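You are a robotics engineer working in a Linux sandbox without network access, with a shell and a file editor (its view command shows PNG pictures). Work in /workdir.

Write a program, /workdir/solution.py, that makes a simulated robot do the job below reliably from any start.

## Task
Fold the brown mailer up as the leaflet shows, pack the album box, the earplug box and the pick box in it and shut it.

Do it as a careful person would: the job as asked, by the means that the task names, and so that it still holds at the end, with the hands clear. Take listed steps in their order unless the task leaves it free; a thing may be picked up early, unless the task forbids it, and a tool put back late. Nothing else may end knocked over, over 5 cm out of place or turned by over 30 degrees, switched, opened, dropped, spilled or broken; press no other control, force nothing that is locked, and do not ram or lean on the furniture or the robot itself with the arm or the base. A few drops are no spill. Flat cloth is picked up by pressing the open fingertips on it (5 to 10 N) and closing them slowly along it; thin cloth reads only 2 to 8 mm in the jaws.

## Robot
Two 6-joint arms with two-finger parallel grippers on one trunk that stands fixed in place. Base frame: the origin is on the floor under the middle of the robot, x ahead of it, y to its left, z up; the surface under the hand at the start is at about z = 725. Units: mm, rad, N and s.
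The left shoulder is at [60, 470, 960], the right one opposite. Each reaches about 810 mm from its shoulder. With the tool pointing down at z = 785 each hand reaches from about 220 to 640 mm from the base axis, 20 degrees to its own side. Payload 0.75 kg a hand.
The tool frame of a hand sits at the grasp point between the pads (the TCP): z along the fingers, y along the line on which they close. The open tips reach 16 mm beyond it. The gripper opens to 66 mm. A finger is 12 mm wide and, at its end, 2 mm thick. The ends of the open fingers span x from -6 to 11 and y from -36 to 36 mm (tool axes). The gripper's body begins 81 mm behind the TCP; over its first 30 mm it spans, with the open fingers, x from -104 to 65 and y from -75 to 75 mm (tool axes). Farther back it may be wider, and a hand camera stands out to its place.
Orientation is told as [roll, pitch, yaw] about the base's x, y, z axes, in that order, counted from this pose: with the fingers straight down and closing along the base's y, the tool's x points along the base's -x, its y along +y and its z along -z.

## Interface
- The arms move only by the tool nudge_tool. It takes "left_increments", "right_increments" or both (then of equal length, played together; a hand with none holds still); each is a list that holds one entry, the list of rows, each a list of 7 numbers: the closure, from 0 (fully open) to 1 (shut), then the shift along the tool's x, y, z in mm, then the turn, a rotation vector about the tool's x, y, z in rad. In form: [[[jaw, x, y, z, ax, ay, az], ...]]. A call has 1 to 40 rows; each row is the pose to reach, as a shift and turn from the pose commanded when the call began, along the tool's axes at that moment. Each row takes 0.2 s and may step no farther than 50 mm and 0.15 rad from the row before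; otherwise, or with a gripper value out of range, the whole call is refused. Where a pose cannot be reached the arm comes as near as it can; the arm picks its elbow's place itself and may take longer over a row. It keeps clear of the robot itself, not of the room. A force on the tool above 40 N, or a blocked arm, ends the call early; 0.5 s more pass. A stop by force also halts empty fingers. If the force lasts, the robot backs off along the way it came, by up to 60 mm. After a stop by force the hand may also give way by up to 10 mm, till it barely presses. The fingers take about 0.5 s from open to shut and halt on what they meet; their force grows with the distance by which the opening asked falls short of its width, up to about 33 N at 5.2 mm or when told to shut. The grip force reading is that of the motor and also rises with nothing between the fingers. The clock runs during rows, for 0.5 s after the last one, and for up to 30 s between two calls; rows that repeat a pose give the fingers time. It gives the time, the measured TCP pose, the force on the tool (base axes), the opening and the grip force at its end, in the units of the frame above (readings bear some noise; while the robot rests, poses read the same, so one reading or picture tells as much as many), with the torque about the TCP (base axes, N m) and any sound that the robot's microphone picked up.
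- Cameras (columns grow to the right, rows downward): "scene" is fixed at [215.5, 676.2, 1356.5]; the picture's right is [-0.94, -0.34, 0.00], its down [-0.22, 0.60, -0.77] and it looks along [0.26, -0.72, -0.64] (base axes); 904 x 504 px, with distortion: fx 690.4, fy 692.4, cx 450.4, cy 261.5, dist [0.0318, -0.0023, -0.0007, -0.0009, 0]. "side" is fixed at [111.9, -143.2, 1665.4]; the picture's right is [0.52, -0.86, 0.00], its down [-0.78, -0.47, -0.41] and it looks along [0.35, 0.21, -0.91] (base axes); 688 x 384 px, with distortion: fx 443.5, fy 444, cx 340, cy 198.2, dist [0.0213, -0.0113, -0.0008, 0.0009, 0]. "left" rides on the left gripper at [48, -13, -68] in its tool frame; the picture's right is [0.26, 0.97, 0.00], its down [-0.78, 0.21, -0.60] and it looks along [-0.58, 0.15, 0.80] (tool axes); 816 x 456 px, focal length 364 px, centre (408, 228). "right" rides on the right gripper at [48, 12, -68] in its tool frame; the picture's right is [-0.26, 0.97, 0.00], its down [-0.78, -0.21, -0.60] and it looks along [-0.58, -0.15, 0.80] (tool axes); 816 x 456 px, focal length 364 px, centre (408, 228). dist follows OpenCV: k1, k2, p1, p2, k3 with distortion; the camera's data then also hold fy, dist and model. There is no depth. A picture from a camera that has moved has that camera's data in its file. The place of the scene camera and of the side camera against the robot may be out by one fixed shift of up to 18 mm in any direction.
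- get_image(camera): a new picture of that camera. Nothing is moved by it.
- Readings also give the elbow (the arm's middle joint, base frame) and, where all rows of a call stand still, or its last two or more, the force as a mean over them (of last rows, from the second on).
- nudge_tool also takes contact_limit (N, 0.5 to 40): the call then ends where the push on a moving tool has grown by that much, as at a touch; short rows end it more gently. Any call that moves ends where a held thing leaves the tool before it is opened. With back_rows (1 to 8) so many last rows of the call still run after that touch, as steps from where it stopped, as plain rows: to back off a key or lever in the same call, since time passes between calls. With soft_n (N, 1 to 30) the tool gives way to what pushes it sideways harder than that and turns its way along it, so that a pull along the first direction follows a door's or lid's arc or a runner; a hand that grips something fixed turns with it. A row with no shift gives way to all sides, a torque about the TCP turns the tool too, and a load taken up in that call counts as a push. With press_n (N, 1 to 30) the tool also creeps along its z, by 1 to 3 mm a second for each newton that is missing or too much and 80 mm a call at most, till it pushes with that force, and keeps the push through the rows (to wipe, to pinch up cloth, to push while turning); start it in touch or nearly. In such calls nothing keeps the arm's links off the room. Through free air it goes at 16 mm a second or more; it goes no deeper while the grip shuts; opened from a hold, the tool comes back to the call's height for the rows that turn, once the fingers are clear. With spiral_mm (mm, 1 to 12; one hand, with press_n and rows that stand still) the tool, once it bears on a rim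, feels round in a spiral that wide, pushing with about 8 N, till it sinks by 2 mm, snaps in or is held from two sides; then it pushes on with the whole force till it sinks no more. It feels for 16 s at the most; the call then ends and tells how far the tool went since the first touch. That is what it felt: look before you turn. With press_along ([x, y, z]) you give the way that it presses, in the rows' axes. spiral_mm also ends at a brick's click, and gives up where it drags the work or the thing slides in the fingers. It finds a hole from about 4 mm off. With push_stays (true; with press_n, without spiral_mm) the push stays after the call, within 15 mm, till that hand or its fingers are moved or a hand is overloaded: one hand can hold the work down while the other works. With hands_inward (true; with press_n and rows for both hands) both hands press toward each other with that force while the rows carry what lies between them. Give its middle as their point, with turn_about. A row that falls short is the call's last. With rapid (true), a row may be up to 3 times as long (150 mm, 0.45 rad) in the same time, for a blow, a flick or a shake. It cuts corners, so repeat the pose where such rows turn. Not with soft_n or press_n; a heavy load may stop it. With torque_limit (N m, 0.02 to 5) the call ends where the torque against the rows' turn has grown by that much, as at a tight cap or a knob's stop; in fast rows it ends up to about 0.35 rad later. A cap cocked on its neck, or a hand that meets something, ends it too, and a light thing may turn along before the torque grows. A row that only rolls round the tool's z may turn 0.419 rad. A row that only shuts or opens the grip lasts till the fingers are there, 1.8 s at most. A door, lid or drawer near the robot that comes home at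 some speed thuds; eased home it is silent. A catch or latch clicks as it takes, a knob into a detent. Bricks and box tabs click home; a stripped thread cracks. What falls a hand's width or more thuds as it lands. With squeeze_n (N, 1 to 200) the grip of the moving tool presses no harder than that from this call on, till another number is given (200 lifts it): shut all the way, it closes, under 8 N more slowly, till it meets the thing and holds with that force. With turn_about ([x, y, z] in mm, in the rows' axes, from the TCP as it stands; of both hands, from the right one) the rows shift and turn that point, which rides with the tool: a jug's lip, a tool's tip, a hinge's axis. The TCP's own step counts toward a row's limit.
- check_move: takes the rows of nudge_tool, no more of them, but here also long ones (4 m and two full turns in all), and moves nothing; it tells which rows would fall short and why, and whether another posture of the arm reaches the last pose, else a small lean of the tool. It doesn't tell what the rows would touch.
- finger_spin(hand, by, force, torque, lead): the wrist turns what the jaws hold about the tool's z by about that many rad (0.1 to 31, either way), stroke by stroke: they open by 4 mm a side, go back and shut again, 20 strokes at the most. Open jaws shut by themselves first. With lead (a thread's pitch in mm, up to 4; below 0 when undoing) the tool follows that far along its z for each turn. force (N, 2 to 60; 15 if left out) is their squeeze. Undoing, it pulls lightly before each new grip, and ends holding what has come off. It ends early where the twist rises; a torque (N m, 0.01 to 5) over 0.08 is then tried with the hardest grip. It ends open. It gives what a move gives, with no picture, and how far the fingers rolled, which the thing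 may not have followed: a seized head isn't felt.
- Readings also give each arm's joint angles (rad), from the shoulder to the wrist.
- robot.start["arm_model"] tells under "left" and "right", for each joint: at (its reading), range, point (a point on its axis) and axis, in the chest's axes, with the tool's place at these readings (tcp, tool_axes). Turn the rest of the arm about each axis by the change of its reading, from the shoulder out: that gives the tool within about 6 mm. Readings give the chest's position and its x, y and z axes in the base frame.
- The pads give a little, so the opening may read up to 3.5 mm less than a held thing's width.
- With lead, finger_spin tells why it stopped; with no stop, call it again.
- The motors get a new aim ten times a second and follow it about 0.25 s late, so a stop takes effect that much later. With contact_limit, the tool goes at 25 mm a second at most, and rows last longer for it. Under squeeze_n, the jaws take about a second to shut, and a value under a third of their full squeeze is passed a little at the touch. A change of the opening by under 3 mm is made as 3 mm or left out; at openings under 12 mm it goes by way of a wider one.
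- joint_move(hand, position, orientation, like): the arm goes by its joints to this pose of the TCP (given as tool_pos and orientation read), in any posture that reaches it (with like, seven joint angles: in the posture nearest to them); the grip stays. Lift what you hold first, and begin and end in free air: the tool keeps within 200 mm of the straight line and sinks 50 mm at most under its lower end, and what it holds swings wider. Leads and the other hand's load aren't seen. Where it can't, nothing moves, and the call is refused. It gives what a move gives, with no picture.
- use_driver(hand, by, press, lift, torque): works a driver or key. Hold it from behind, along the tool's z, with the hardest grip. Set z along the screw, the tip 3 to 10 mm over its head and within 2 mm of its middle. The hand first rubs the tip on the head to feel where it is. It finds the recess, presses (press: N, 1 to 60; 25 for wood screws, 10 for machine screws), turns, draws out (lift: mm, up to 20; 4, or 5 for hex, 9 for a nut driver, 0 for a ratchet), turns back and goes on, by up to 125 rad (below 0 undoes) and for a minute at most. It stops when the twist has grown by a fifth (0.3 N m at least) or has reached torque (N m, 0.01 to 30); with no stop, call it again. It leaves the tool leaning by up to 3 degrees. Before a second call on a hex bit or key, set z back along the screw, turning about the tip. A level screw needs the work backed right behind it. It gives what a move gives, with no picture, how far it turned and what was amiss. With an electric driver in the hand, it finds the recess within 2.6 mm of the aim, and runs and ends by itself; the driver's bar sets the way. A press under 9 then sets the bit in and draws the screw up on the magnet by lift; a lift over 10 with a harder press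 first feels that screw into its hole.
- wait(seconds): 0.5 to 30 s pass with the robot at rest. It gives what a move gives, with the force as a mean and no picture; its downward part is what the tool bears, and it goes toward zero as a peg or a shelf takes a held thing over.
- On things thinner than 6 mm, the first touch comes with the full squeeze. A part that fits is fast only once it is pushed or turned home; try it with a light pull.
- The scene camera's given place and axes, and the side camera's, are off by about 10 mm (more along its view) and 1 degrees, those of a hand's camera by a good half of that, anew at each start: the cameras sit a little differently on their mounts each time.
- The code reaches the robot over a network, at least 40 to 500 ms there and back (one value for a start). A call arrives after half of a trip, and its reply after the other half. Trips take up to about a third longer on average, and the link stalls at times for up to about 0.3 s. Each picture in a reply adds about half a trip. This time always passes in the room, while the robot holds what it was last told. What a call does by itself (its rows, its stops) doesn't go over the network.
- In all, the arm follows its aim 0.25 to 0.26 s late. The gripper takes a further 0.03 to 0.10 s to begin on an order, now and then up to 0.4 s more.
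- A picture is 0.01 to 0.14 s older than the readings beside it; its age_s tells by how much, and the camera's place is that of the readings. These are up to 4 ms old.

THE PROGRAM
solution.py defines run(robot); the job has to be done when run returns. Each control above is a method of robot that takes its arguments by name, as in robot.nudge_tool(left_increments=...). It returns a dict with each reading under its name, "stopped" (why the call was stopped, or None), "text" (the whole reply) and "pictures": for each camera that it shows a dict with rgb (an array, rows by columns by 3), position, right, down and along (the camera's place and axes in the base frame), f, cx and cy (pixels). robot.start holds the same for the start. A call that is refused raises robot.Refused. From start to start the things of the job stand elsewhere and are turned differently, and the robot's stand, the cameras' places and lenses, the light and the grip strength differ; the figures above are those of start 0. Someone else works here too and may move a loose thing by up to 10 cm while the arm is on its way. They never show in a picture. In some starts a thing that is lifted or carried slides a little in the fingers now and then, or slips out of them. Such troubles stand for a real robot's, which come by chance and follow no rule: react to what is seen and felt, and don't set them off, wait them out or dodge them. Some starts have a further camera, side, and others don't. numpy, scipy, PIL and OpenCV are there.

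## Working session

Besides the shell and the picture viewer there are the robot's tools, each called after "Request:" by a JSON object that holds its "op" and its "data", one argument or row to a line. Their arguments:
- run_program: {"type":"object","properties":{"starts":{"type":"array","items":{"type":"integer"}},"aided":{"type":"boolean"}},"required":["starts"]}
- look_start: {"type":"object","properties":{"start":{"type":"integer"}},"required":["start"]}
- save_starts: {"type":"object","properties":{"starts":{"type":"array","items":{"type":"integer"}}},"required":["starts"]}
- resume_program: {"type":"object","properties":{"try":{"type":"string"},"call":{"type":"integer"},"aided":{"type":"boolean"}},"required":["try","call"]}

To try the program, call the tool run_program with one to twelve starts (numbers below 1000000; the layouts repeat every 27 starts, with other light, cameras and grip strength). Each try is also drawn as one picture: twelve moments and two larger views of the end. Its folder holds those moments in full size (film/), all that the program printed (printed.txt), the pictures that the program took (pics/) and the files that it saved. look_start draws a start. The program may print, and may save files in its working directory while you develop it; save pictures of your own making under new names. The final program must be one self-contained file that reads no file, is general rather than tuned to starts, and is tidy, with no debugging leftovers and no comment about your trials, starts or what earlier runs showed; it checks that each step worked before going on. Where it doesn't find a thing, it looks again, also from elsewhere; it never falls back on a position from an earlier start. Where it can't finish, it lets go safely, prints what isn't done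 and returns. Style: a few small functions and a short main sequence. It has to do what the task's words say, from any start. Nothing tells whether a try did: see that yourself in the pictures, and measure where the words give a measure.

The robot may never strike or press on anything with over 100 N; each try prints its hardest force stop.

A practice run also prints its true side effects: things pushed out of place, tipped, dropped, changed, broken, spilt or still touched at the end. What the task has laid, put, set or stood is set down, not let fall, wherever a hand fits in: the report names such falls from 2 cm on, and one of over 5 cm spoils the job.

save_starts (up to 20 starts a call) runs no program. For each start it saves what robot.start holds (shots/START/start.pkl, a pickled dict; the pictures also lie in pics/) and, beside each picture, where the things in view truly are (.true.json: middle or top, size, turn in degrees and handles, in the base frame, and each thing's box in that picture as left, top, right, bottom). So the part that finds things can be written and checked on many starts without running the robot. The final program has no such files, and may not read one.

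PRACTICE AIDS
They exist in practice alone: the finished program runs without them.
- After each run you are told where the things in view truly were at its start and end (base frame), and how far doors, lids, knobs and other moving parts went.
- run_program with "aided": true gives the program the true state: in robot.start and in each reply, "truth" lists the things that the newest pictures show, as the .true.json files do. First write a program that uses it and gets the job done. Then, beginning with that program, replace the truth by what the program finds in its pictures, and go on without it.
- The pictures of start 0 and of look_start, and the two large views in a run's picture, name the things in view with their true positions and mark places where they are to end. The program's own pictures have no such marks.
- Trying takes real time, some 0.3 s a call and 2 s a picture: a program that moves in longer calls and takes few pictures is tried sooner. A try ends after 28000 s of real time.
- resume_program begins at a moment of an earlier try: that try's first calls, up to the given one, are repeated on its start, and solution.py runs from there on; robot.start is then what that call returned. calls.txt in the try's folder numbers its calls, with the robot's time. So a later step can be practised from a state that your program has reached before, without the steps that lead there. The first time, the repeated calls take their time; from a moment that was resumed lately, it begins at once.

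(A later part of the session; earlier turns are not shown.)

Request:
{"op": "run_program", "data": {
  "starts": [1080,1082,1083,1085,1088,1093,1094,1096,1097,1098,1099,1101]
}}

```text
start 1080: the program ran to its end; ended at 1421 s after 606 calls; force stops 0; side effects: none; picture: runs/057_start1080/film.png
truly, at the start (base frame, mm): brown mailer middle [312.0, 41.0, 726.0], turned -83.0 degrees; album box middle [481.0, 294.0, 733.0], turned -93.0 degrees; brown mailer inside top [316.0, 42.0, 728.0], turned -83.0 degrees; earplug box middle [467.0, -282.0, 733.0], turned -159.0 degrees; pick box middle [588.0, 217.0, 733.0], turned -177.0 degrees; brown mailer right outer wall middle [327.0, -77.0, 726.0], turned to -0.0 degrees (shut 90.0, open 0.0); brown mailer right wall top middle [332.0, -115.0, 726.0], turned to -0.0 degrees (shut 90.0, open 0.0); brown mailer right back ear middle [407.0, -49.0, 726.0], turned to 0.0 degrees (shut 90.0, open 0.0); brown mailer right inner wall middle [336.0, -153.0, 726.0], turned to -0.0 degrees (shut 90.0, open 0.0); brown mailer right front ear middle [242.0, -69.0, 726.0], turned to -0.0 degrees (shut 90.0, open 0.0); brown mailer back wall middle [396.0, 52.0, 726.0], turned to -0.0 degrees (shut 90.0, open 0.0); brown mailer front wall middle [229.0, 31.0, 726.0], turned to 0.0 degrees (shut 90.0, open 0.0); brown mailer left inner wall middle [288.0, 236.0, 726.0], turned to -0.0 degrees (shut 90.0, open 0.0); brown mailer left wall top middle [293.0, 198.0, 726.0], turned to -0.0 degrees (shut 90.0, open 0.0); brown mailer right lid wing middle [489.0, -35.0, 726.0], turned to 0.0 degrees (shut 90.0, open 0.0); brown mailer left back ear middle [382.0, 152.0, 726.0], turned to 0.0 degrees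 (shut 90.0, open 0.0)
truly, at the end (base frame, mm): brown mailer right wall top middle [365.0, -86.0, 798.0], turned to 89.7 degrees (shut 90.0, open 0.0); brown mailer left wall top middle [366.0, 74.0, 798.0], turned to 90.2 degrees (shut 90.0, open 0.0); brown mailer right outer wall middle [365.0, -89.0, 762.0], turned to 89.6 degrees (shut 90.0, open 0.0); brown mailer right lid wing middle [368.0, -79.0, 770.0], turned to 88.3 degrees (shut 90.0, open 0.0); brown mailer left outer wall middle [366.0, 78.0, 762.0], turned to 89.6 degrees (shut 90.0, open 0.0); brown mailer left lid wing middle [369.0, 67.0, 770.0], turned to 88.3 degrees (shut 90.0, open 0.0); brown mailer right inner wall middle [365.0, -83.0, 763.0], turned to 90.6 degrees (shut 90.0, open 0.0); brown mailer left inner wall middle [366.0, 71.0, 763.0], turned to 90.1 degrees (shut 90.0, open 0.0); brown mailer lid middle [367.0, -6.0, 796.0], turned to 91.4 degrees (shut 90.0, open 0.0); brown mailer tuck flap middle [319.0, -5.0, 763.0], turned to 88.2 degrees (shut 90.0, open 0.0); brown mailer front wall middle [316.0, -5.0, 762.0], turned to 90.2 degrees (shut 90.0, open 0.0); brown mailer back wall middle [414.0, -6.0, 762.0], turned to 90.1 degrees (shut 90.0, open 0.0); mailer leaflet middle [742.0, -65.0, 858.0], turned -89.0 degrees
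truly, parts that move: brown mailer right outer wall turns from 90 (shut) to 0 (open) degrees: -0 at the start, -0.1 to 90.3 on the way, 89.6 at the end; brown mailer right wall top turns from 90 (shut) to 0 (open) degrees: -0 at the start, -0 to 99 on the way, 89.7 at the end; brown mailer right back ear turns from 90 (shut) to 0 (open) degrees: 0 at the start, -64.3 to 141.9 on the way, 89.4 at the end; brown mailer right inner wall turns from 90 (shut) to 0 (open) degrees: -0 at the start, -0 to 109.4 on the way, 90.6 at the end; brown mailer right front ear turns from 90 (shut) to 0 (open) degrees: -0 at the start, -27.8 to 153.3 on the way, 89.4 at the end; brown mailer back wall turns from 90 (shut) to 0 (open) degrees: -0 at the start, -0 to 159.3 on the way, 90.1 at the end; brown mailer front wall turns from 90 (shut) to 0 (open) degrees: 0 at the start, 0 to 148.5 on the way, 90.2 at the end; brown mailer left inner wall turns from 90 (shut) to 0 (open) degrees: -0 at the start, -0 to 110.3 on the way, 90.1 at the end
Trying again: the album box is not where it was seen
The mailer is folded, packed and shut.

start 1082: the program ran to its end; ended at 1347 s after 562 calls; force stops 0; side effects: none; picture: runs/057_start1082/film.png
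truly, at the start (base frame, mm): brown mailer middle [293.0, 12.0, 726.0], turned -74.0 degrees; album box middle [250.0, 302.0, 733.0], turned 164.0 degrees; brown mailer inside top [297.0, 13.0, 728.0], turned -74.0 degrees; earplug box middle [442.0, -245.0, 733.0], turned 31.0 degrees; pick box middle [465.0, 276.0, 733.0], turned -103.0 degrees; brown mailer front wall middle [212.0, -12.0, 726.0], turned to 0.0 degrees (shut 90.0, open 0.0); brown mailer right outer wall middle [327.0, -102.0, 726.0], turned to -0.0 degrees (shut 90.0, open 0.0); brown mailer right front ear middle [242.0, -109.0, 726.0], turned to -0.0 degrees (shut 90.0, open 0.0); brown mailer left back ear middle [344.0, 133.0, 726.0], turned to 0.0 degrees (shut 90.0, open 0.0); brown mailer left inner wall middle [237.0, 199.0, 726.0], turned to -0.0 degrees (shut 90.0, open 0.0); brown mailer left lid wing middle [425.0, 153.0, 726.0], turned to 0.0 degrees (shut 90.0, open 0.0); brown mailer right wall top middle [338.0, -140.0, 726.0], turned to -0.0 degrees (shut 90.0, open 0.0); brown mailer back wall middle [374.0, 36.0, 726.0], turned to -0.0 degrees (shut 90.0, open 0.0); brown mailer right back ear middle [401.0, -62.0, 726.0], turned to 0.0 degrees (shut 90.0, open 0.0); brown mailer left wall top middle [248.0, 163.0, 726.0], turned to -0.0 degrees (shut 90.0, open 0.0); brown mailer left outer wall middle [259.0, 126.0, 726.0], turned to -0.0 degrees (shut 90.0, open 0.0)
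truly, at the end (base frame, mm): brown mailer left wall top middle [367.0, 77.0, 797.0], turned to 90.5 degrees (shut 90.0, open 0.0); brown mailer right wall top middle [369.0, -83.0, 798.0], turned to 90.1 degrees (shut 90.0, open 0.0); brown mailer left outer wall middle [367.0, 81.0, 762.0], turned to 89.6 degrees (shut 90.0, open 0.0); brown mailer left lid wing middle [370.0, 70.0, 770.0], turned to 88.2 degrees (shut 90.0, open 0.0); brown mailer right outer wall middle [369.0, -86.0, 762.0], turned to 89.6 degrees (shut 90.0, open 0.0); brown mailer right lid wing middle [372.0, -76.0, 770.0], turned to 88.2 degrees (shut 90.0, open 0.0); brown mailer left inner wall middle [367.0, 74.0, 763.0], turned to 89.9 degrees (shut 90.0, open 0.0); brown mailer right inner wall middle [369.0, -80.0, 763.0], turned to 90.3 degrees (shut 90.0, open 0.0); brown mailer lid middle [370.0, -3.0, 796.0], turned to 91.4 degrees (shut 90.0, open 0.0); brown mailer tuck flap middle [322.0, -4.0, 763.0], turned to 88.2 degrees (shut 90.0, open 0.0); brown mailer front wall middle [319.0, -4.0, 762.0], turned to 90.4 degrees (shut 90.0, open 0.0); brown mailer back wall middle [417.0, -2.0, 762.0], turned to 90.0 degrees (shut 90.0, open 0.0); mailer leaflet middle [696.0, -10.0, 858.0], turned -92.0 degrees
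truly, parts that move: brown mailer front wall turns from 90 (shut) to 0 (open) degrees: 0 at the start, 0 to 147.9 on the way, 90.4 at the end; brown mailer right outer wall turns from 90 (shut) to 0 (open) degrees: -0 at the start, -0.1 to 90.3 on the way, 89.6 at the end; brown mailer right front ear turns from 90 (shut) to 0 (open) degrees: -0 at the start, -25.9 to 151.8 on the way, 89.4 at the end; brown mailer left back ear turns from 90 (shut) to 0 (open) degrees: 0 at the start, -65.8 to 148.4 on the way, 89.4 at the end; brown mailer left inner wall turns from 90 (shut) to 0 (open) degrees: -0 at the start, -0 to 110.5 on the way, 89.9 at the end; brown mailer left lid wing turns from 90 (shut) to 0 (open) degrees: 0 at the start, -3.3 to 120.5 on the way, 88.2 at the end; brown mailer right wall top turns from 90 (shut) to 0 (open) degrees: -0 at the start, -0 to 98.1 on the way, 90.1 at the end; brown mailer back wall turns from 90 (shut) to 0 (open) degrees: -0 at the start, -0 to 159.8 on the way, 90 at the end
The mailer is folded, packed and shut.

start 1083: the program ran to its end; ended at 1287 s after 589 calls; force stops 0; side effects: none; picture: runs/057_start1083/film.png
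truly, at the start (base frame, mm): brown mailer middle [326.0, 16.0, 726.0], turned -99.0 degrees; album box middle [671.0, 254.0, 733.0], turned -18.0 degrees; brown mailer inside top [329.0, 16.0, 728.0], turned -99.0 degrees; earplug box middle [404.0, -344.0, 733.0], turned -138.0 degrees; pick box middle [592.0, 175.0, 733.0], turned -176.0 degrees; brown mailer right inner wall middle [295.0, -177.0, 726.0], turned to -0.0 degrees (shut 90.0, open 0.0); brown mailer right wall top middle [301.0, -140.0, 726.0], turned to -0.0 degrees (shut 90.0, open 0.0); brown mailer right back ear middle [392.0, -97.0, 726.0], turned to 0.0 degrees (shut 90.0, open 0.0); brown mailer right outer wall middle [307.0, -101.0, 726.0], turned to -0.0 degrees (shut 90.0, open 0.0); brown mailer right lid wing middle [474.0, -107.0, 726.0], turned to 0.0 degrees (shut 90.0, open 0.0); brown mailer right front ear middle [228.0, -71.0, 726.0], turned to -0.0 degrees (shut 90.0, open 0.0); brown mailer back wall middle [409.0, 3.0, 726.0], turned to -0.0 degrees (shut 90.0, open 0.0); brown mailer left outer wall middle [344.0, 134.0, 726.0], turned to -0.0 degrees (shut 90.0, open 0.0); brown mailer left wall top middle [350.0, 172.0, 726.0], turned to -0.0 degrees (shut 90.0, open 0.0); brown mailer left front ear middle [260.0, 129.0, 726.0], turned to -0.0 degrees (shut 90.0, open 0.0); brown mailer left inner wall middle [356.0, 210.0, 726.0], turned to -0.0 degrees (shut 90.0, open 0.0)
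truly, at the end (base frame, mm): brown mailer left wall top middle [374.0, 78.0, 798.0], turned to 89.8 degrees (shut 90.0, open 0.0); brown mailer right wall top middle [372.0, -83.0, 797.0], turned to 90.6 degrees (shut 90.0, open 0.0); brown mailer left outer wall middle [374.0, 81.0, 762.0], turned to 89.6 degrees (shut 90.0, open 0.0); brown mailer left lid wing middle [378.0, 70.0, 771.0], turned to 88.2 degrees (shut 90.0, open 0.0); brown mailer right outer wall middle [372.0, -86.0, 762.0], turned to 89.6 degrees (shut 90.0, open 0.0); brown mailer right lid wing middle [376.0, -75.0, 771.0], turned to 88.2 degrees (shut 90.0, open 0.0); brown mailer left inner wall middle [374.0, 74.0, 763.0], turned to 90.5 degrees (shut 90.0, open 0.0); brown mailer right inner wall middle [372.0, -79.0, 763.0], turned to 89.8 degrees (shut 90.0, open 0.0); brown mailer lid middle [375.0, -2.0, 796.0], turned to 91.4 degrees (shut 90.0, open 0.0); brown mailer tuck flap middle [328.0, -2.0, 763.0], turned to 88.2 degrees (shut 90.0, open 0.0); brown mailer front wall middle [325.0, -2.0, 762.0], turned to 90.4 degrees (shut 90.0, open 0.0); brown mailer back wall middle [422.0, -3.0, 762.0], turned to 89.9 degrees (shut 90.0, open 0.0)
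truly, parts that move: brown mailer right inner wall turns from 90 (shut) to 0 (open) degrees: -0 at the start, -0.1 to 109.3 on the way, 89.8 at the end; brown mailer right wall top turns from 90 (shut) to 0 (open) degrees: -0 at the start, -0 to 98 on the way, 90.6 at the end; brown mailer right back ear turns from 90 (shut) to 0 (open) degrees: 0 at the start, -62.4 to 145.1 on the way, 89.4 at the end; brown mailer right outer wall turns from 90 (shut) to 0 (open) degrees: -0 at the start, -0.2 to 90.3 on the way, 89.6 at the end; brown mailer right lid wing turns from 90 (shut) to 0 (open) degrees: 0 at the start, 0 to 99.7 on the way, 88.2 at the end; brown mailer right front ear turns from 90 (shut) to 0 (open) degrees: -0 at the start, -23.4 to 152.6 on the way, 89.4 at the end; brown mailer back wall turns from 90 (shut) to 0 (open) degrees: -0 at the start, -0 to 158.8 on the way, 89.9 at the end; brown mailer left outer wall turns from 90 (shut) to 0 (open) degrees: -0 at the start, -0.6 to 90.3 on the way, 89.6 at the end
The mailer is folded, packed and shut.

start 1085: the program ran to its end; ended at 1312 s after 540 calls; force stops 0; side effects: none; picture: runs/057_start1085/film.png
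truly, at the start (base frame, mm): brown mailer middle [234.0, -48.0, 726.0], turned -102.0 degrees; album box middle [438.0, 131.0, 733.0], turned -124.0 degrees; brown mailer inside top [238.0, -49.0, 728.0], turned -102.0 degrees; earplug box middle [520.0, -292.0, 733.0], turned 40.0 degrees; pick box middle [547.0, 210.0, 733.0], turned 19.0 degrees; brown mailer left inner wall middle [274.0, 143.0, 726.0], turned to -0.0 degrees (shut 90.0, open 0.0); brown mailer left wall top middle [266.0, 106.0, 726.0], turned to -0.0 degrees (shut 90.0, open 0.0); brown mailer left back ear middle [336.0, 34.0, 726.0], turned to 0.0 degrees (shut 90.0, open 0.0); brown mailer left lid wing middle [417.0, 13.0, 726.0], turned to 0.0 degrees (shut 90.0, open 0.0); brown mailer left outer wall middle [258.0, 68.0, 726.0], turned to -0.0 degrees (shut 90.0, open 0.0); brown mailer right back ear middle [294.0, -165.0, 726.0], turned to 0.0 degrees (shut 90.0, open 0.0); brown mailer right lid wing middle [377.0, -178.0, 726.0], turned to 0.0 degrees (shut 90.0, open 0.0); brown mailer back wall middle [317.0, -66.0, 726.0], turned to -0.0 degrees (shut 90.0, open 0.0); brown mailer lid middle [398.0, -83.0, 726.0], turned to -0.0 degrees (shut 90.0, open 0.0); brown mailer left front ear middle [174.0, 68.0, 726.0], turned to -0.0 degrees (shut 90.0, open 0.0); brown mailer right outer wall middle [210.0, -165.0, 726.0], turned to -0.0 degrees (shut 90.0, open 0.0)
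truly, at the end (base frame, mm): brown mailer left wall top middle [380.0, 86.0, 797.0], turned to 90.6 degrees (shut 90.0, open 0.0); brown mailer right wall top middle [383.0, -74.0, 797.0], turned to 90.5 degrees (shut 90.0, open 0.0); brown mailer left outer wall middle [380.0, 89.0, 762.0], turned to 89.6 degrees (shut 90.0, open 0.0); brown mailer left lid wing middle [383.0, 79.0, 770.0], turned to 88.2 degrees (shut 90.0, open 0.0); brown mailer right outer wall middle [383.0, -78.0, 762.0], turned to 89.6 degrees (shut 90.0, open 0.0); brown mailer right lid wing middle [386.0, -67.0, 770.0], turned to 88.2 degrees (shut 90.0, open 0.0); brown mailer left inner wall middle [380.0, 83.0, 763.0], turned to 89.8 degrees (shut 90.0, open 0.0); brown mailer right inner wall middle [383.0, -71.0, 763.0], turned to 89.9 degrees (shut 90.0, open 0.0); brown mailer lid middle [383.0, 6.0, 796.0], turned to 91.4 degrees (shut 90.0, open 0.0); brown mailer tuck flap middle [335.0, 5.0, 763.0], turned to 88.2 degrees (shut 90.0, open 0.0); brown mailer front wall middle [332.0, 5.0, 762.0], turned to 90.2 degrees (shut 90.0, open 0.0); brown mailer back wall middle [430.0, 7.0, 762.0], turned to 90.1 degrees (shut 90.0, open 0.0); mailer leaflet middle [694.0, -100.0, 858.0], turned -90.0 degrees
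truly, parts that move: brown mailer left inner wall turns from 90 (shut) to 0 (open) degrees: -0 at the start, -0 to 110.6 on the way, 89.8 at the end; brown mailer left wall top turns from 90 (shut) to 0 (open) degrees: -0 at the start, -0 to 98.1 on the way, 90.6 at the end; brown mailer left back ear turns from 90 (shut) to 0 (open) degrees: 0 at the start, -62.8 to 148.6 on the way, 89.4 at the end; brown mailer left lid wing turns from 90 (shut) to 0 (open) degrees: 0 at the start, -1.9 to 119.5 on the way, 88.2 at the end; brown mailer left outer wall turns from 90 (shut) to 0 (open) degrees: -0 at the start, -0.1 to 90.3 on the way, 89.6 at the end; brown mailer right back ear turns from 90 (shut) to 0 (open) degrees: 0 at the start, -62.7 to 139.1 on the way, 89.4 at the end; brown mailer right lid wing turns from 90 (shut) to 0 (open) degrees: 0 at the start, -0.6 to 99.2 on the way, 88.2 at the end; brown mailer back wall turns from 90 (shut) to 0 (open) degrees: -0 at the start, -0 to 158.9 on the way, 90.1 at the end
The mailer is folded, packed and shut.

start 1088: the program ran to its end; ended at 978 s after 451 calls; force stops 0; side effects: none; picture: runs/057_start1088/film.png
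truly, at the start (base frame, mm): brown mailer middle [309.0, -12.0, 726.0], turned -75.0 degrees; album box middle [432.0, 266.0, 733.0], turned 36.0 degrees; brown mailer inside top [313.0, -11.0, 728.0], turned -75.0 degrees; earplug box middle [506.0, -229.0, 733.0], turned -75.0 degrees; pick box middle [622.0, 274.0, 733.0], turned 20.0 degrees; brown mailer right wall top middle [350.0, -165.0, 726.0], turned to -0.0 degrees (shut 90.0, open 0.0); brown mailer right outer wall middle [340.0, -127.0, 726.0], turned to -0.0 degrees (shut 90.0, open 0.0); brown mailer right back ear middle [415.0, -89.0, 726.0], turned to 0.0 degrees (shut 90.0, open 0.0); brown mailer right inner wall middle [360.0, -201.0, 726.0], turned to -0.0 degrees (shut 90.0, open 0.0); brown mailer right lid wing middle [495.0, -64.0, 726.0], turned to 0.0 degrees (shut 90.0, open 0.0); brown mailer right front ear middle [255.0, -132.0, 726.0], turned to -0.0 degrees (shut 90.0, open 0.0); brown mailer back wall middle [391.0, 10.0, 726.0], turned to -0.0 degrees (shut 90.0, open 0.0); brown mailer lid middle [471.0, 31.0, 726.0], turned to -0.0 degrees (shut 90.0, open 0.0); brown mailer front wall middle [228.0, -34.0, 726.0], turned to 0.0 degrees (shut 90.0, open 0.0); brown mailer left lid wing middle [444.0, 125.0, 726.0], turned to 0.0 degrees (shut 90.0, open 0.0); brown mailer left back ear middle [363.0, 107.0, 726.0], turned to 0.0 degrees (shut 90.0, open 0.0)
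truly, at the end (base frame, mm): brown mailer middle [376.0, 0.0, 726.0], turned -90.0 degrees; album box middle [502.0, 296.0, 733.0], turned 30.0 degrees; brown mailer inside top [380.0, 0.0, 728.0], turned -90.0 degrees; earplug box middle [504.0, -305.0, 733.0], turned 0.0 degrees; pick box middle [622.0, 274.0, 733.0], turned 20.0 degrees; brown mailer left lid wing middle [427.0, 98.0, 844.0], turned to -0.8 degrees (shut 90.0, open 0.0); brown mailer left front ear middle [349.0, 81.0, 760.0], turned to 85.2 degrees (shut 90.0, open 0.0); brown mailer left back ear middle [404.0, 83.0, 761.0], turned to 80.5 degrees (shut 90.0, open 0.0); brown mailer lid middle [427.0, 0.0, 845.0], turned to -0.2 degrees (shut 90.0, open 0.0); brown mailer tuck flap middle [428.0, 0.0, 924.0], turned to 0.5 degrees (shut 90.0, open 0.0); brown mailer right lid wing middle [427.0, -98.0, 844.0], turned to 0.0 degrees (shut 90.0, open 0.0); brown mailer front wall middle [327.0, 0.0, 762.0], turned to 90.4 degrees (shut 90.0, open 0.0); brown mailer left outer wall middle [376.0, 119.0, 727.0], turned to 0.5 degrees (shut 90.0, open 0.0); brown mailer left wall top middle [375.0, 158.0, 727.0], turned to 0.6 degrees (shut 90.0, open 0.0); brown mailer left inner wall middle [375.0, 196.0, 728.0], turned to 0.5 degrees (shut 90.0, open 0.0); brown mailer right wall top middle [377.0, -80.0, 798.0], turned to 77.3 degrees (shut 90.0, open 0.0)
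truly, parts that move: brown mailer right wall top turns from 90 (shut) to 0 (open) degrees: -0 at the start, -0 to 79.1 on the way, 77.3 at the end; brown mailer right outer wall turns from 90 (shut) to 0 (open) degrees: -0 at the start, -0.1 to 90.2 on the way, 89.7 at the end; brown mailer right back ear turns from 90 (shut) to 0 (open) degrees: 0 at the start, -64.3 to 136.6 on the way, 89.4 at the end; brown mailer right inner wall turns from 90 (shut) to 0 (open) degrees: -0 at the start, -0 to 114.4 on the way, 102 at the end; brown mailer right lid wing turns from 90 (shut) to 0 (open) degrees: 0 at the start, 0 to 0.1 on the way, 0 at the end; brown mailer right front ear turns from 90 (shut) to 0 (open) degrees: -0 at the start, -24.7 to 153.6 on the way, 89.4 at the end; brown mailer back wall turns from 90 (shut) to 0 (open) degrees: -0 at the start, -0 to 159.4 on the way, 89.2 at the end; brown mailer lid turns from 90 (shut) to 0 (open) degrees: -0 at the start, -0.4 to 9.2 on the way, -0.2 at the end
roll_right: the right wall did not lock
roll_right: these creases did not stay folded: [('outer', -1)]
roll_right: these creases did not stay folded: [('outer', -1)]
roll_right: these creases did not stay folded: [('outer', -1)]
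Not done: roll_right, bend_lid, roll_left, pack, fold_left_wing, shut, press_seams

start 1093: the program ran to its end; ended at 1285 s after 526 calls; force stops 0; side effects: none; picture: runs/057_start1093/film.png
truly, at the start (base frame, mm): brown mailer middle [345.0, 139.0, 726.0], turned -96.0 degrees; album box middle [508.0, 368.0, 733.0], turned 180.0 degrees; brown mailer inside top [349.0, 139.0, 728.0], turned -96.0 degrees; earplug box middle [464.0, -128.0, 733.0], turned -99.0 degrees; pick box middle [613.0, 303.0, 733.0], turned 106.0 degrees; brown mailer right wall top middle [329.0, -18.0, 726.0], turned to -0.0 degrees (shut 90.0, open 0.0); brown mailer right outer wall middle [333.0, 21.0, 726.0], turned to -0.0 degrees (shut 90.0, open 0.0); brown mailer right front ear middle [252.0, 47.0, 726.0], turned to -0.0 degrees (shut 90.0, open 0.0); brown mailer right inner wall middle [325.0, -56.0, 726.0], turned to -0.0 degrees (shut 90.0, open 0.0); brown mailer right back ear middle [417.0, 29.0, 726.0], turned to 0.0 degrees (shut 90.0, open 0.0); brown mailer front wall middle [262.0, 148.0, 726.0], turned to -0.0 degrees (shut 90.0, open 0.0); brown mailer left inner wall middle [366.0, 334.0, 726.0], turned to -0.0 degrees (shut 90.0, open 0.0); brown mailer back wall middle [430.0, 130.0, 726.0], turned to -0.0 degrees (shut 90.0, open 0.0); brown mailer left wall top middle [362.0, 296.0, 726.0], turned to -0.0 degrees (shut 90.0, open 0.0); brown mailer right lid wing middle [501.0, 24.0, 726.0], turned to 0.0 degrees (shut 90.0, open 0.0); brown mailer left outer wall middle [358.0, 257.0, 726.0], turned to -0.0 degrees (shut 90.0, open 0.0)
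truly, at the end (base frame, mm): brown mailer left wall top middle [368.0, 77.0, 797.0], turned to 91.7 degrees (shut 90.0, open 0.0); brown mailer right wall top middle [377.0, -83.0, 797.0], turned to 90.6 degrees (shut 90.0, open 0.0); brown mailer left outer wall middle [368.0, 81.0, 762.0], turned to 89.6 degrees (shut 90.0, open 0.0); brown mailer left lid wing middle [372.0, 70.0, 770.0], turned to 88.2 degrees (shut 90.0, open 0.0); brown mailer left inner wall middle [368.0, 74.0, 763.0], turned to 88.7 degrees (shut 90.0, open 0.0); brown mailer right outer wall middle [377.0, -86.0, 762.0], turned to 89.6 degrees (shut 90.0, open 0.0); brown mailer right lid wing middle [380.0, -75.0, 770.0], turned to 88.2 degrees (shut 90.0, open 0.0); brown mailer right inner wall middle [377.0, -80.0, 763.0], turned to 89.8 degrees (shut 90.0, open 0.0); brown mailer lid middle [374.0, -3.0, 796.0], turned to 91.4 degrees (shut 90.0, open 0.0); brown mailer tuck flap middle [327.0, -5.0, 763.0], turned to 88.2 degrees (shut 90.0, open 0.0); brown mailer front wall middle [324.0, -6.0, 762.0], turned to 90.2 degrees (shut 90.0, open 0.0); brown mailer back wall middle [422.0, 0.0, 762.0], turned to 90.1 degrees (shut 90.0, open 0.0)
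truly, parts that move: brown mailer right wall top turns from 90 (shut) to 0 (open) degrees: -0 at the start, -0 to 97.9 on the way, 90.6 at the end; brown mailer right outer wall turns from 90 (shut) to 0 (open) degrees: -0 at the start, -0.1 to 90.3 on the way, 89.6 at the end; brown mailer right front ear turns from 90 (shut) to 0 (open) degrees: -0 at the start, -24.8 to 153.3 on the way, 89.4 at the end; brown mailer right inner wall turns from 90 (shut) to 0 (open) degrees: -0 at the start, -0.1 to 110.5 on the way, 89.8 at the end; brown mailer right back ear turns from 90 (shut) to 0 (open) degrees: 0 at the start, -66.6 to 142.7 on the way, 89.4 at the end; brown mailer front wall turns from 90 (shut) to 0 (open) degrees: -0 at the start, -0 to 147.4 on the way, 90.2 at the end; brown mailer left inner wall turns from 90 (shut) to 0 (open) degrees: -0 at the start, -0 to 110.1 on the way, 88.7 at the end; brown mailer back wall turns from 90 (shut) to 0 (open) degrees: -0 at the start, -0 to 160.1 on the way, 90.1 at the end
The mailer is folded, packed and shut.

start 1094: the program ran to its end; ended at 1446 s after 568 calls; force stops 0; side effects: none; picture: runs/057_start1094/film.png
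truly, at the start (base frame, mm): brown mailer middle [326.0, -16.0, 726.0], turned -91.0 degrees; album box middle [294.0, 266.0, 733.0], turned 0.0 degrees; brown mailer inside top [330.0, -16.0, 728.0], turned -91.0 degrees; earplug box middle [417.0, -294.0, 733.0], turned 87.0 degrees; pick box middle [431.0, 268.0, 733.0], turned -171.0 degrees; brown mailer left inner wall middle [330.0, 180.0, 726.0], turned to -0.0 degrees (shut 90.0, open 0.0); brown mailer left wall top middle [329.0, 142.0, 726.0], turned to -0.0 degrees (shut 90.0, open 0.0); brown mailer left outer wall middle [329.0, 103.0, 726.0], turned to -0.0 degrees (shut 90.0, open 0.0); brown mailer left back ear middle [411.0, 84.0, 726.0], turned to 0.0 degrees (shut 90.0, open 0.0); brown mailer right outer wall middle [323.0, -135.0, 726.0], turned to -0.0 degrees (shut 90.0, open 0.0); brown mailer right back ear middle [406.0, -119.0, 726.0], turned to 0.0 degrees (shut 90.0, open 0.0); brown mailer right wall top middle [322.0, -174.0, 726.0], turned to -0.0 degrees (shut 90.0, open 0.0); brown mailer right front ear middle [240.0, -115.0, 726.0], turned to -0.0 degrees (shut 90.0, open 0.0); brown mailer back wall middle [410.0, -18.0, 726.0], turned to -0.0 degrees (shut 90.0, open 0.0); brown mailer left front ear middle [245.0, 88.0, 726.0], turned to -0.0 degrees (shut 90.0, open 0.0); brown mailer right inner wall middle [321.0, -212.0, 726.0], turned to -0.0 degrees (shut 90.0, open 0.0)
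truly, at the end (base frame, mm): brown mailer left wall top middle [370.0, 82.0, 798.0], turned to 89.7 degrees (shut 90.0, open 0.0); brown mailer right wall top middle [372.0, -78.0, 798.0], turned to 90.1 degrees (shut 90.0, open 0.0); brown mailer left outer wall middle [370.0, 85.0, 762.0], turned to 89.6 degrees (shut 90.0, open 0.0); brown mailer left lid wing middle [373.0, 75.0, 771.0], turned to 88.2 degrees (shut 90.0, open 0.0); brown mailer right outer wall middle [372.0, -82.0, 762.0], turned to 89.6 degrees (shut 90.0, open 0.0); brown mailer right lid wing middle [375.0, -71.0, 771.0], turned to 88.2 degrees (shut 90.0, open 0.0); brown mailer left inner wall middle [370.0, 79.0, 763.0], turned to 90.6 degrees (shut 90.0, open 0.0); brown mailer right inner wall middle [372.0, -75.0, 763.0], turned to 90.2 degrees (shut 90.0, open 0.0); brown mailer lid middle [372.0, 2.0, 796.0], turned to 91.4 degrees (shut 90.0, open 0.0); brown mailer tuck flap middle [325.0, 1.0, 763.0], turned to 88.2 degrees (shut 90.0, open 0.0); brown mailer front wall middle [322.0, 1.0, 762.0], turned to 90.5 degrees (shut 90.0, open 0.0); brown mailer back wall middle [420.0, 2.0, 762.0], turned to 89.9 degrees (shut 90.0, open 0.0); mailer leaflet middle [744.0, 12.0, 858.0], turned -91.0 degrees
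truly, parts that move: brown mailer left inner wall turns from 90 (shut) to 0 (open) degrees: -0 at the start, -0 to 109.9 on the way, 90.6 at the end; brown mailer left wall top turns from 90 (shut) to 0 (open) degrees: -0 at the start, -0 to 98 on the way, 89.7 at the end; brown mailer left outer wall turns from 90 (shut) to 0 (open) degrees: -0 at the start, -0.3 to 90.3 on the way, 89.6 at the end; brown mailer left back ear turns from 90 (shut) to 0 (open) degrees: 0 at the start, -66.6 to 149.9 on the way, 89.4 at the end; brown mailer right outer wall turns from 90 (shut) to 0 (open) degrees: -0 at the start, -0.1 to 90.3 on the way, 89.6 at the end; brown mailer right back ear turns from 90 (shut) to 0 (open) degrees: 0 at the start, -66.6 to 142.1 on the way, 89.4 at the end; brown mailer right wall top turns from 90 (shut) to 0 (open) degrees: -0 at the start, -0 to 97.9 on the way, 90.1 at the end; brown mailer right front ear turns from 90 (shut) to 0 (open) degrees: -0 at the start, -24.3 to 152.9 on the way, 89.4 at the end
The mailer is folded, packed and shut.

start 1096: the program ran to its end; ended at 1270 s after 573 calls; force stops 0; side effects: none; picture: runs/057_start1096/film.png
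truly, at the start (base frame, mm): brown mailer middle [340.0, 93.0, 726.0], turned -105.0 degrees; album box middle [327.0, 356.0, 733.0], turned 5.0 degrees; brown mailer inside top [344.0, 92.0, 728.0], turned -105.0 degrees; earplug box middle [473.0, -208.0, 733.0], turned -33.0 degrees; pick box middle [498.0, 308.0, 733.0], turned -103.0 degrees; brown mailer right outer wall middle [309.0, -22.0, 726.0], turned to -0.0 degrees (shut 90.0, open 0.0); brown mailer right wall top middle [299.0, -59.0, 726.0], turned to -0.0 degrees (shut 90.0, open 0.0); brown mailer right front ear middle [233.0, 17.0, 726.0], turned to -0.0 degrees (shut 90.0, open 0.0); brown mailer right inner wall middle [289.0, -96.0, 726.0], turned to -0.0 degrees (shut 90.0, open 0.0); brown mailer right back ear middle [394.0, -26.0, 726.0], turned to 0.0 degrees (shut 90.0, open 0.0); brown mailer front wall middle [259.0, 115.0, 726.0], turned to 0.0 degrees (shut 90.0, open 0.0); brown mailer back wall middle [422.0, 71.0, 726.0], turned to -0.0 degrees (shut 90.0, open 0.0); brown mailer right lid wing middle [475.0, -45.0, 726.0], turned to 0.0 degrees (shut 90.0, open 0.0); brown mailer left front ear middle [286.0, 213.0, 726.0], turned to -0.0 degrees (shut 90.0, open 0.0); brown mailer lid middle [502.0, 50.0, 726.0], turned to -0.0 degrees (shut 90.0, open 0.0); brown mailer left outer wall middle [371.0, 208.0, 726.0], turned to -0.0 degrees (shut 90.0, open 0.0)
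truly, at the end (base frame, mm): brown mailer right wall top middle [371.0, -85.0, 797.0], turned to 90.5 degrees (shut 90.0, open 0.0); brown mailer left wall top middle [364.0, 75.0, 798.0], turned to 90.0 degrees (shut 90.0, open 0.0); brown mailer right outer wall middle [371.0, -88.0, 762.0], turned to 89.6 degrees (shut 90.0, open 0.0); brown mailer right lid wing middle [374.0, -78.0, 770.0], turned to 88.2 degrees (shut 90.0, open 0.0); brown mailer left outer wall middle [364.0, 79.0, 762.0], turned to 89.6 degrees (shut 90.0, open 0.0); brown mailer left lid wing middle [368.0, 68.0, 770.0], turned to 88.2 degrees (shut 90.0, open 0.0); brown mailer right inner wall middle [371.0, -82.0, 763.0], turned to 89.9 degrees (shut 90.0, open 0.0); brown mailer left inner wall middle [364.0, 72.0, 763.0], turned to 90.4 degrees (shut 90.0, open 0.0); brown mailer lid middle [369.0, -5.0, 796.0], turned to 91.4 degrees (shut 90.0, open 0.0); brown mailer tuck flap middle [322.0, -7.0, 763.0], turned to 88.2 degrees (shut 90.0, open 0.0); brown mailer front wall middle [319.0, -7.0, 762.0], turned to 90.3 degrees (shut 90.0, open 0.0); brown mailer back wall middle [416.0, -3.0, 762.0], turned to 90.1 degrees (shut 90.0, open 0.0); mailer leaflet middle [741.0, 69.0, 858.0], turned -87.0 degrees
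truly, parts that move: brown mailer right outer wall turns from 90 (shut) to 0 (open) degrees: -0 at the start, -0.1 to 90.3 on the way, 89.6 at the end; brown mailer right wall top turns from 90 (shut) to 0 (open) degrees: -0 at the start, -0 to 97.9 on the way, 90.5 at the end; brown mailer right front ear turns from 90 (shut) to 0 (open) degrees: -0 at the start, -25.2 to 154.7 on the way, 89.4 at the end; brown mailer right inner wall turns from 90 (shut) to 0 (open) degrees: -0 at the start, -0.1 to 109.3 on the way, 89.9 at the end; brown mailer right back ear turns from 90 (shut) to 0 (open) degrees: 0 at the start, -64.1 to 144.1 on the way, 89.4 at the end; brown mailer front wall turns from 90 (shut) to 0 (open) degrees: 0 at the start, 0 to 147.6 on the way, 90.3 at the end; brown mailer back wall turns from 90 (shut) to 0 (open) degrees: -0 at the start, -0 to 159.3 on the way, 90.1 at the end; brown mailer right lid wing turns from 90 (shut) to 0 (open) degrees: 0 at the start, -0.5 to 98.8 on the way, 88.2 at the end
The mailer is folded, packed and shut.

start 1097: the program ran to its end; ended at 1324 s after 574 calls; force stops 0; side effects: none; picture: runs/057_start1097/film.png
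truly, at the start (base frame, mm): brown mailer middle [342.0, -4.0, 726.0], turned -115.0 degrees; album box middle [549.0, 107.0, 733.0], turned 143.0 degrees; brown mailer inside top [346.0, -5.0, 728.0], turned -115.0 degrees; earplug box middle [322.0, -308.0, 733.0], turned -155.0 degrees; pick box middle [516.0, 249.0, 733.0], turned 1.0 degrees; brown mailer right outer wall middle [293.0, -112.0, 726.0], turned to -0.0 degrees (shut 90.0, open 0.0); brown mailer right back ear middle [375.0, -131.0, 726.0], turned to 0.0 degrees (shut 90.0, open 0.0); brown mailer right wall top middle [276.0, -147.0, 726.0], turned to -0.0 degrees (shut 90.0, open 0.0); brown mailer right inner wall middle [261.0, -182.0, 726.0], turned to -0.0 degrees (shut 90.0, open 0.0); brown mailer back wall middle [419.0, -39.0, 726.0], turned to -0.0 degrees (shut 90.0, open 0.0); brown mailer left front ear middle [309.0, 123.0, 726.0], turned to -0.0 degrees (shut 90.0, open 0.0); brown mailer right front ear middle [225.0, -61.0, 726.0], turned to -0.0 degrees (shut 90.0, open 0.0); brown mailer right lid wing middle [453.0, -162.0, 726.0], turned to 0.0 degrees (shut 90.0, open 0.0); brown mailer left outer wall middle [392.0, 104.0, 726.0], turned to -0.0 degrees (shut 90.0, open 0.0); brown mailer left wall top middle [408.0, 140.0, 726.0], turned to -0.0 degrees (shut 90.0, open 0.0); brown mailer left inner wall middle [424.0, 174.0, 726.0], turned to -0.0 degrees (shut 90.0, open 0.0)
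truly, at the end (base frame, mm): brown mailer right wall top middle [385.0, -83.0, 798.0], turned to 90.1 degrees (shut 90.0, open 0.0); brown mailer left wall top middle [381.0, 78.0, 798.0], turned to 90.3 degrees (shut 90.0, open 0.0); brown mailer right outer wall middle [385.0, -86.0, 762.0], turned to 89.6 degrees (shut 90.0, open 0.0); brown mailer right lid wing middle [388.0, -75.0, 770.0], turned to 88.3 degrees (shut 90.0, open 0.0); brown mailer left outer wall middle [381.0, 81.0, 762.0], turned to 89.6 degrees (shut 90.0, open 0.0); brown mailer left lid wing middle [385.0, 70.0, 770.0], turned to 88.2 degrees (shut 90.0, open 0.0); brown mailer right inner wall middle [385.0, -79.0, 763.0], turned to 90.1 degrees (shut 90.0, open 0.0); brown mailer left inner wall middle [382.0, 74.0, 763.0], turned to 90.1 degrees (shut 90.0, open 0.0); brown mailer lid middle [385.0, -3.0, 796.0], turned to 91.4 degrees (shut 90.0, open 0.0); brown mailer tuck flap middle [337.0, -4.0, 763.0], turned to 88.2 degrees (shut 90.0, open 0.0); brown mailer front wall middle [334.0, -4.0, 762.0], turned to 90.3 degrees (shut 90.0, open 0.0); brown mailer back wall middle [432.0, -2.0, 762.0], turned to 90.1 degrees (shut 90.0, open 0.0); mailer leaflet middle [740.0, -60.0, 858.0], turned -92.0 degrees
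truly, parts that move: brown mailer right outer wall turns from 90 (shut) to 0 (open) degrees: -0 at the start, -0.1 to 90.3 on the way, 89.6 at the end; brown mailer right back ear turns from 90 (shut) to 0 (open) degrees: 0 at the start, -62.2 to 144.4 on the way, 89.4 at the end; brown mailer right wall top turns from 90 (shut) to 0 (open) degrees: -0 at the start, -0 to 98 on the way, 90.1 at the end; brown mailer right inner wall turns from 90 (shut) to 0 (open) degrees: -0 at the start, -0.1 to 109.7 on the way, 90.1 at the end; brown mailer back wall turns from 90 (shut) to 0 (open) degrees: -0 at the start, -0 to 158.7 on the way, 90.1 at the end; brown mailer left front ear turns from 90 (shut) to 0 (open) degrees: -0 at the start, -22.9 to 151.3 on the way, 89.4 at the end; brown mailer right front ear turns from 90 (shut) to 0 (open) degrees: -0 at the start, -21.3 to 153.2 on the way, 89.4 at the end; brown mailer right lid wing turns from 90 (shut) to 0 (open) degrees: 0 at the start, -0.2 to 100 on the way, 88.3 at the end
The mailer is folded, packed and shut.

start 1098: the program ran to its end; ended at 1249 s after 536 calls; force stops 0; side effects: none; picture: runs/057_start1098/film.png
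truly, at the start (base frame, mm): brown mailer middle [270.0, 164.0, 726.0], turned -120.0 degrees; album box middle [513.0, 287.0, 733.0], turned 134.0 degrees; brown mailer inside top [273.0, 162.0, 728.0], turned -120.0 degrees; earplug box middle [456.0, -138.0, 733.0], turned 172.0 degrees; pick box middle [451.0, 414.0, 733.0], turned 158.0 degrees; brown mailer right back ear middle [290.0, 35.0, 726.0], turned to 0.0 degrees (shut 90.0, open 0.0); brown mailer left inner wall middle [369.0, 333.0, 726.0], turned to -0.0 degrees (shut 90.0, open 0.0); brown mailer right lid wing middle [364.0, -4.0, 726.0], turned to 0.0 degrees (shut 90.0, open 0.0); brown mailer right outer wall middle [210.0, 62.0, 726.0], turned to -0.0 degrees (shut 90.0, open 0.0); brown mailer right wall top middle [190.0, 28.0, 726.0], turned to -0.0 degrees (shut 90.0, open 0.0); brown mailer left wall top middle [350.0, 301.0, 726.0], turned to -0.0 degrees (shut 90.0, open 0.0); brown mailer right inner wall middle [171.0, -4.0, 726.0], turned to -0.0 degrees (shut 90.0, open 0.0); brown mailer back wall middle [343.0, 122.0, 726.0], turned to -0.0 degrees (shut 90.0, open 0.0); brown mailer lid middle [414.0, 80.0, 726.0], turned to -0.0 degrees (shut 90.0, open 0.0); brown mailer left outer wall middle [330.0, 267.0, 726.0], turned to -0.0 degrees (shut 90.0, open 0.0); brown mailer left front ear middle [250.0, 294.0, 726.0], turned to -0.0 degrees (shut 90.0, open 0.0)
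truly, at the end (base frame, mm): brown mailer left wall top middle [368.0, 77.0, 798.0], turned to 90.0 degrees (shut 90.0, open 0.0); brown mailer right wall top middle [370.0, -84.0, 798.0], turned to 89.9 degrees (shut 90.0, open 0.0); brown mailer left outer wall middle [368.0, 80.0, 762.0], turned to 89.6 degrees (shut 90.0, open 0.0); brown mailer left lid wing middle [372.0, 69.0, 770.0], turned to 88.2 degrees (shut 90.0, open 0.0); brown mailer right outer wall middle [370.0, -87.0, 762.0], turned to 89.6 degrees (shut 90.0, open 0.0); brown mailer right lid wing middle [373.0, -76.0, 770.0], turned to 88.2 degrees (shut 90.0, open 0.0); brown mailer left inner wall middle [368.0, 73.0, 763.0], turned to 90.3 degrees (shut 90.0, open 0.0); brown mailer right inner wall middle [369.0, -81.0, 763.0], turned to 90.4 degrees (shut 90.0, open 0.0); brown mailer lid middle [370.0, -4.0, 796.0], turned to 91.4 degrees (shut 90.0, open 0.0); brown mailer tuck flap middle [323.0, -4.0, 763.0], turned to 88.2 degrees (shut 90.0, open 0.0); brown mailer front wall middle [320.0, -4.0, 762.0], turned to 90.3 degrees (shut 90.0, open 0.0); brown mailer back wall middle [418.0, -3.0, 762.0], turned to 90.1 degrees (shut 90.0, open 0.0); mailer leaflet middle [694.0, 100.0, 858.0], turned -90.0 degrees
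truly, parts that move: brown mailer right back ear turns from 90 (shut) to 0 (open) degrees: 0 at the start, -69.8 to 134.9 on the way, 89.4 at the end; brown mailer left inner wall turns from 90 (shut) to 0 (open) degrees: -0 at the start, -0 to 109.4 on the way, 90.3 at the end; brown mailer right lid wing turns from 90 (shut) to 0 (open) degrees: 0 at the start, -0.3 to 98.9 on the way, 88.2 at the end; brown mailer right outer wall turns from 90 (shut) to 0 (open) degrees: -0 at the start, -0.1 to 90.3 on the way, 89.6 at the end; brown mailer right wall top turns from 90 (shut) to 0 (open) degrees: -0 at the start, -0 to 93.4 on the way, 89.9 at the end; brown mailer left wall top turns from 90 (shut) to 0 (open) degrees: -0 at the start, -0 to 98 on the way, 90 at the end; brown mailer right inner wall turns from 90 (shut) to 0 (open) degrees: -0 at the start, -0.1 to 110.4 on the way, 90.4 at the end; brown mailer back wall turns from 90 (shut) to 0 (open) degrees: -0 at the start, -0 to 160.8 on the way, 90.1 at the end
The mailer is folded, packed and shut.

start 1099: the program ran to its end; ended at 1247 s after 575 calls; force stops 1, the hardest at 40 N; side effects: none; picture: runs/057_start1099/film.png
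truly, at the start (base frame, mm): brown mailer middle [319.0, 53.0, 726.0], turned -101.0 degrees; album box middle [266.0, 335.0, 733.0], turned 117.0 degrees; brown mailer inside top [323.0, 52.0, 728.0], turned -101.0 degrees; earplug box middle [577.0, -120.0, 733.0], turned -7.0 degrees; pick box middle [515.0, 278.0, 733.0], turned 67.0 degrees; brown mailer right back ear middle [381.0, -63.0, 726.0], turned to 0.0 degrees (shut 90.0, open 0.0); brown mailer right outer wall middle [297.0, -64.0, 726.0], turned to -0.0 degrees (shut 90.0, open 0.0); brown mailer right wall top middle [289.0, -102.0, 726.0], turned to -0.0 degrees (shut 90.0, open 0.0); brown mailer back wall middle [403.0, 37.0, 726.0], turned to -0.0 degrees (shut 90.0, open 0.0); brown mailer right inner wall middle [282.0, -139.0, 726.0], turned to -0.0 degrees (shut 90.0, open 0.0); brown mailer right lid wing middle [464.0, -75.0, 726.0], turned to 0.0 degrees (shut 90.0, open 0.0); brown mailer right front ear middle [219.0, -31.0, 726.0], turned to -0.0 degrees (shut 90.0, open 0.0); brown mailer lid middle [484.0, 21.0, 726.0], turned to -0.0 degrees (shut 90.0, open 0.0); brown mailer front wall middle [237.0, 69.0, 726.0], turned to 0.0 degrees (shut 90.0, open 0.0); brown mailer left back ear middle [420.0, 136.0, 726.0], turned to 0.0 degrees (shut 90.0, open 0.0); brown mailer left outer wall middle [342.0, 170.0, 726.0], turned to -0.0 degrees (shut 90.0, open 0.0)
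truly, at the end (base frame, mm): brown mailer left wall top middle [377.0, 80.0, 798.0], turned to 90.0 degrees (shut 90.0, open 0.0); brown mailer right wall top middle [382.0, -81.0, 798.0], turned to 90.2 degrees (shut 90.0, open 0.0); brown mailer left outer wall middle [377.0, 83.0, 762.0], turned to 89.6 degrees (shut 90.0, open 0.0); brown mailer left lid wing middle [381.0, 72.0, 770.0], turned to 88.2 degrees (shut 90.0, open 0.0); brown mailer right outer wall middle [382.0, -84.0, 762.0], turned to 89.6 degrees (shut 90.0, open 0.0); brown mailer right lid wing middle [385.0, -73.0, 770.0], turned to 88.2 degrees (shut 90.0, open 0.0); brown mailer left inner wall middle [377.0, 76.0, 763.0], turned to 90.3 degrees (shut 90.0, open 0.0); brown mailer right inner wall middle [382.0, -77.0, 763.0], turned to 90.1 degrees (shut 90.0, open 0.0); brown mailer lid middle [381.0, 0.0, 796.0], turned to 91.4 degrees (shut 90.0, open 0.0); brown mailer tuck flap middle [334.0, -2.0, 763.0], turned to 88.2 degrees (shut 90.0, open 0.0); brown mailer front wall middle [331.0, -2.0, 762.0], turned to 90.3 degrees (shut 90.0, open 0.0); brown mailer back wall middle [429.0, 1.0, 762.0], turned to 90.1 degrees (shut 90.0, open 0.0); mailer leaflet middle [744.0, 50.0, 858.0], turned -90.0 degrees
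truly, parts that move: brown mailer right back ear turns from 90 (shut) to 0 (open) degrees: 0 at the start, -58.8 to 143.2 on the way, 89.4 at the end; brown mailer right outer wall turns from 90 (shut) to 0 (open) degrees: -0 at the start, -0.1 to 90.3 on the way, 89.6 at the end; brown mailer right wall top turns from 90 (shut) to 0 (open) degrees: -0 at the start, -0 to 97.8 on the way, 90.2 at the end; brown mailer back wall turns from 90 (shut) to 0 (open) degrees: -0 at the start, -0 to 157.7 on the way, 90.1 at the end; brown mailer right inner wall turns from 90 (shut) to 0 (open) degrees: -0 at the start, -0 to 108.6 on the way, 90.1 at the end; brown mailer right lid wing turns from 90 (shut) to 0 (open) degrees: 0 at the start, 0 to 100 on the way, 88.2 at the end; brown mailer right front ear turns from 90 (shut) to 0 (open) degrees: -0 at the start, -23.5 to 152.7 on the way, 89.4 at the end; brown mailer lid turns from 90 (shut) to 0 (open) degrees: -0 at the start, -52.4 to 91.5 on the way, 91.4 at the end
lift_front: stopped in row 7 (left hand): the force on the tool passed its limit at 40 N (the readings are from after the stop); the commanded pose is now the measured one
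The mailer is folded, packed and shut.

start 1101: the program ran to its end; ended at 1180 s after 540 calls; force stops 0; side effects: none; picture: runs/057_start1101/film.png
truly, at the start (base frame, mm): brown mailer middle [347.0, 9.0, 726.0], turned -91.0 degrees; album box middle [275.0, 307.0, 733.0], turned 87.0 degrees; brown mailer inside top [351.0, 9.0, 728.0], turned -91.0 degrees; earplug box middle [574.0, -264.0, 733.0], turned 62.0 degrees; pick box middle [545.0, 206.0, 733.0], turned 86.0 degrees; brown mailer left inner wall middle [352.0, 205.0, 726.0], turned to -0.0 degrees (shut 90.0, open 0.0); brown mailer left wall top middle [351.0, 167.0, 726.0], turned to -0.0 degrees (shut 90.0, open 0.0); brown mailer right front ear middle [262.0, -90.0, 726.0], turned to -0.0 degrees (shut 90.0, open 0.0); brown mailer left outer wall middle [350.0, 128.0, 726.0], turned to -0.0 degrees (shut 90.0, open 0.0); brown mailer front wall middle [263.0, 11.0, 726.0], turned to 0.0 degrees (shut 90.0, open 0.0); brown mailer right outer wall middle [345.0, -110.0, 726.0], turned to -0.0 degrees (shut 90.0, open 0.0); brown mailer left back ear middle [433.0, 109.0, 726.0], turned to 0.0 degrees (shut 90.0, open 0.0); brown mailer right wall top middle [344.0, -149.0, 726.0], turned to -0.0 degrees (shut 90.0, open 0.0); brown mailer right inner wall middle [343.0, -187.0, 726.0], turned to -0.0 degrees (shut 90.0, open 0.0); brown mailer right back ear middle [428.0, -94.0, 726.0], turned to 0.0 degrees (shut 90.0, open 0.0); brown mailer left front ear middle [267.0, 112.0, 726.0], turned to -0.0 degrees (shut 90.0, open 0.0)
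truly, at the end (base frame, mm): brown mailer right wall top middle [382.0, -78.0, 797.0], turned to 90.6 degrees (shut 90.0, open 0.0); brown mailer left wall top middle [373.0, 82.0, 797.0], turned to 90.4 degrees (shut 90.0, open 0.0); brown mailer right outer wall middle [382.0, -81.0, 762.0], turned to 89.6 degrees (shut 90.0, open 0.0); brown mailer left outer wall middle [372.0, 86.0, 762.0], turned to 89.6 degrees (shut 90.0, open 0.0); brown mailer right lid wing middle [384.0, -70.0, 770.0], turned to 88.2 degrees (shut 90.0, open 0.0); brown mailer left lid wing middle [376.0, 75.0, 770.0], turned to 88.2 degrees (shut 90.0, open 0.0); brown mailer right inner wall middle [382.0, -74.0, 763.0], turned to 89.8 degrees (shut 90.0, open 0.0); brown mailer left inner wall middle [373.0, 79.0, 763.0], turned to 90.0 degrees (shut 90.0, open 0.0); brown mailer lid middle [378.0, 2.0, 796.0], turned to 91.4 degrees (shut 90.0, open 0.0); brown mailer tuck flap middle [331.0, 0.0, 763.0], turned to 88.2 degrees (shut 90.0, open 0.0); brown mailer front wall middle [328.0, 0.0, 762.0], turned to 90.1 degrees (shut 90.0, open 0.0); brown mailer back wall middle [426.0, 5.0, 762.0], turned to 90.3 degrees (shut 90.0, open 0.0); mailer leaflet middle [744.0, 0.0, 858.0], turned -90.0 degrees
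truly, parts that move: brown mailer left inner wall turns from 90 (shut) to 0 (open) degrees: -0 at the start, -0 to 109.3 on the way, 90 at the end; brown mailer left wall top turns from 90 (shut) to 0 (open) degrees: -0 at the start, -0 to 98 on the way, 90.4 at the end; brown mailer right front ear turns from 90 (shut) to 0 (open) degrees: -0 at the start, -25.7 to 153.3 on the way, 89.4 at the end; brown mailer left outer wall turns from 90 (shut) to 0 (open) degrees: -0 at the start, -0.1 to 90.3 on the way, 89.6 at the end; brown mailer front wall turns from 90 (shut) to 0 (open) degrees: 0 at the start, 0 to 147.8 on the way, 90.1 at the end; brown mailer right outer wall turns from 90 (shut) to 0 (open) degrees: -0 at the start, -0.1 to 90.3 on the way, 89.6 at the end; brown mailer left back ear turns from 90 (shut) to 0 (open) degrees: 0 at the start, -63.4 to 146.6 on the way, 89.4 at the end; brown mailer right wall top turns from 90 (shut) to 0 (open) degrees: -0 at the start, -0 to 97.9 on the way, 90.6 at the end
The mailer is folded, packed and shut.
```

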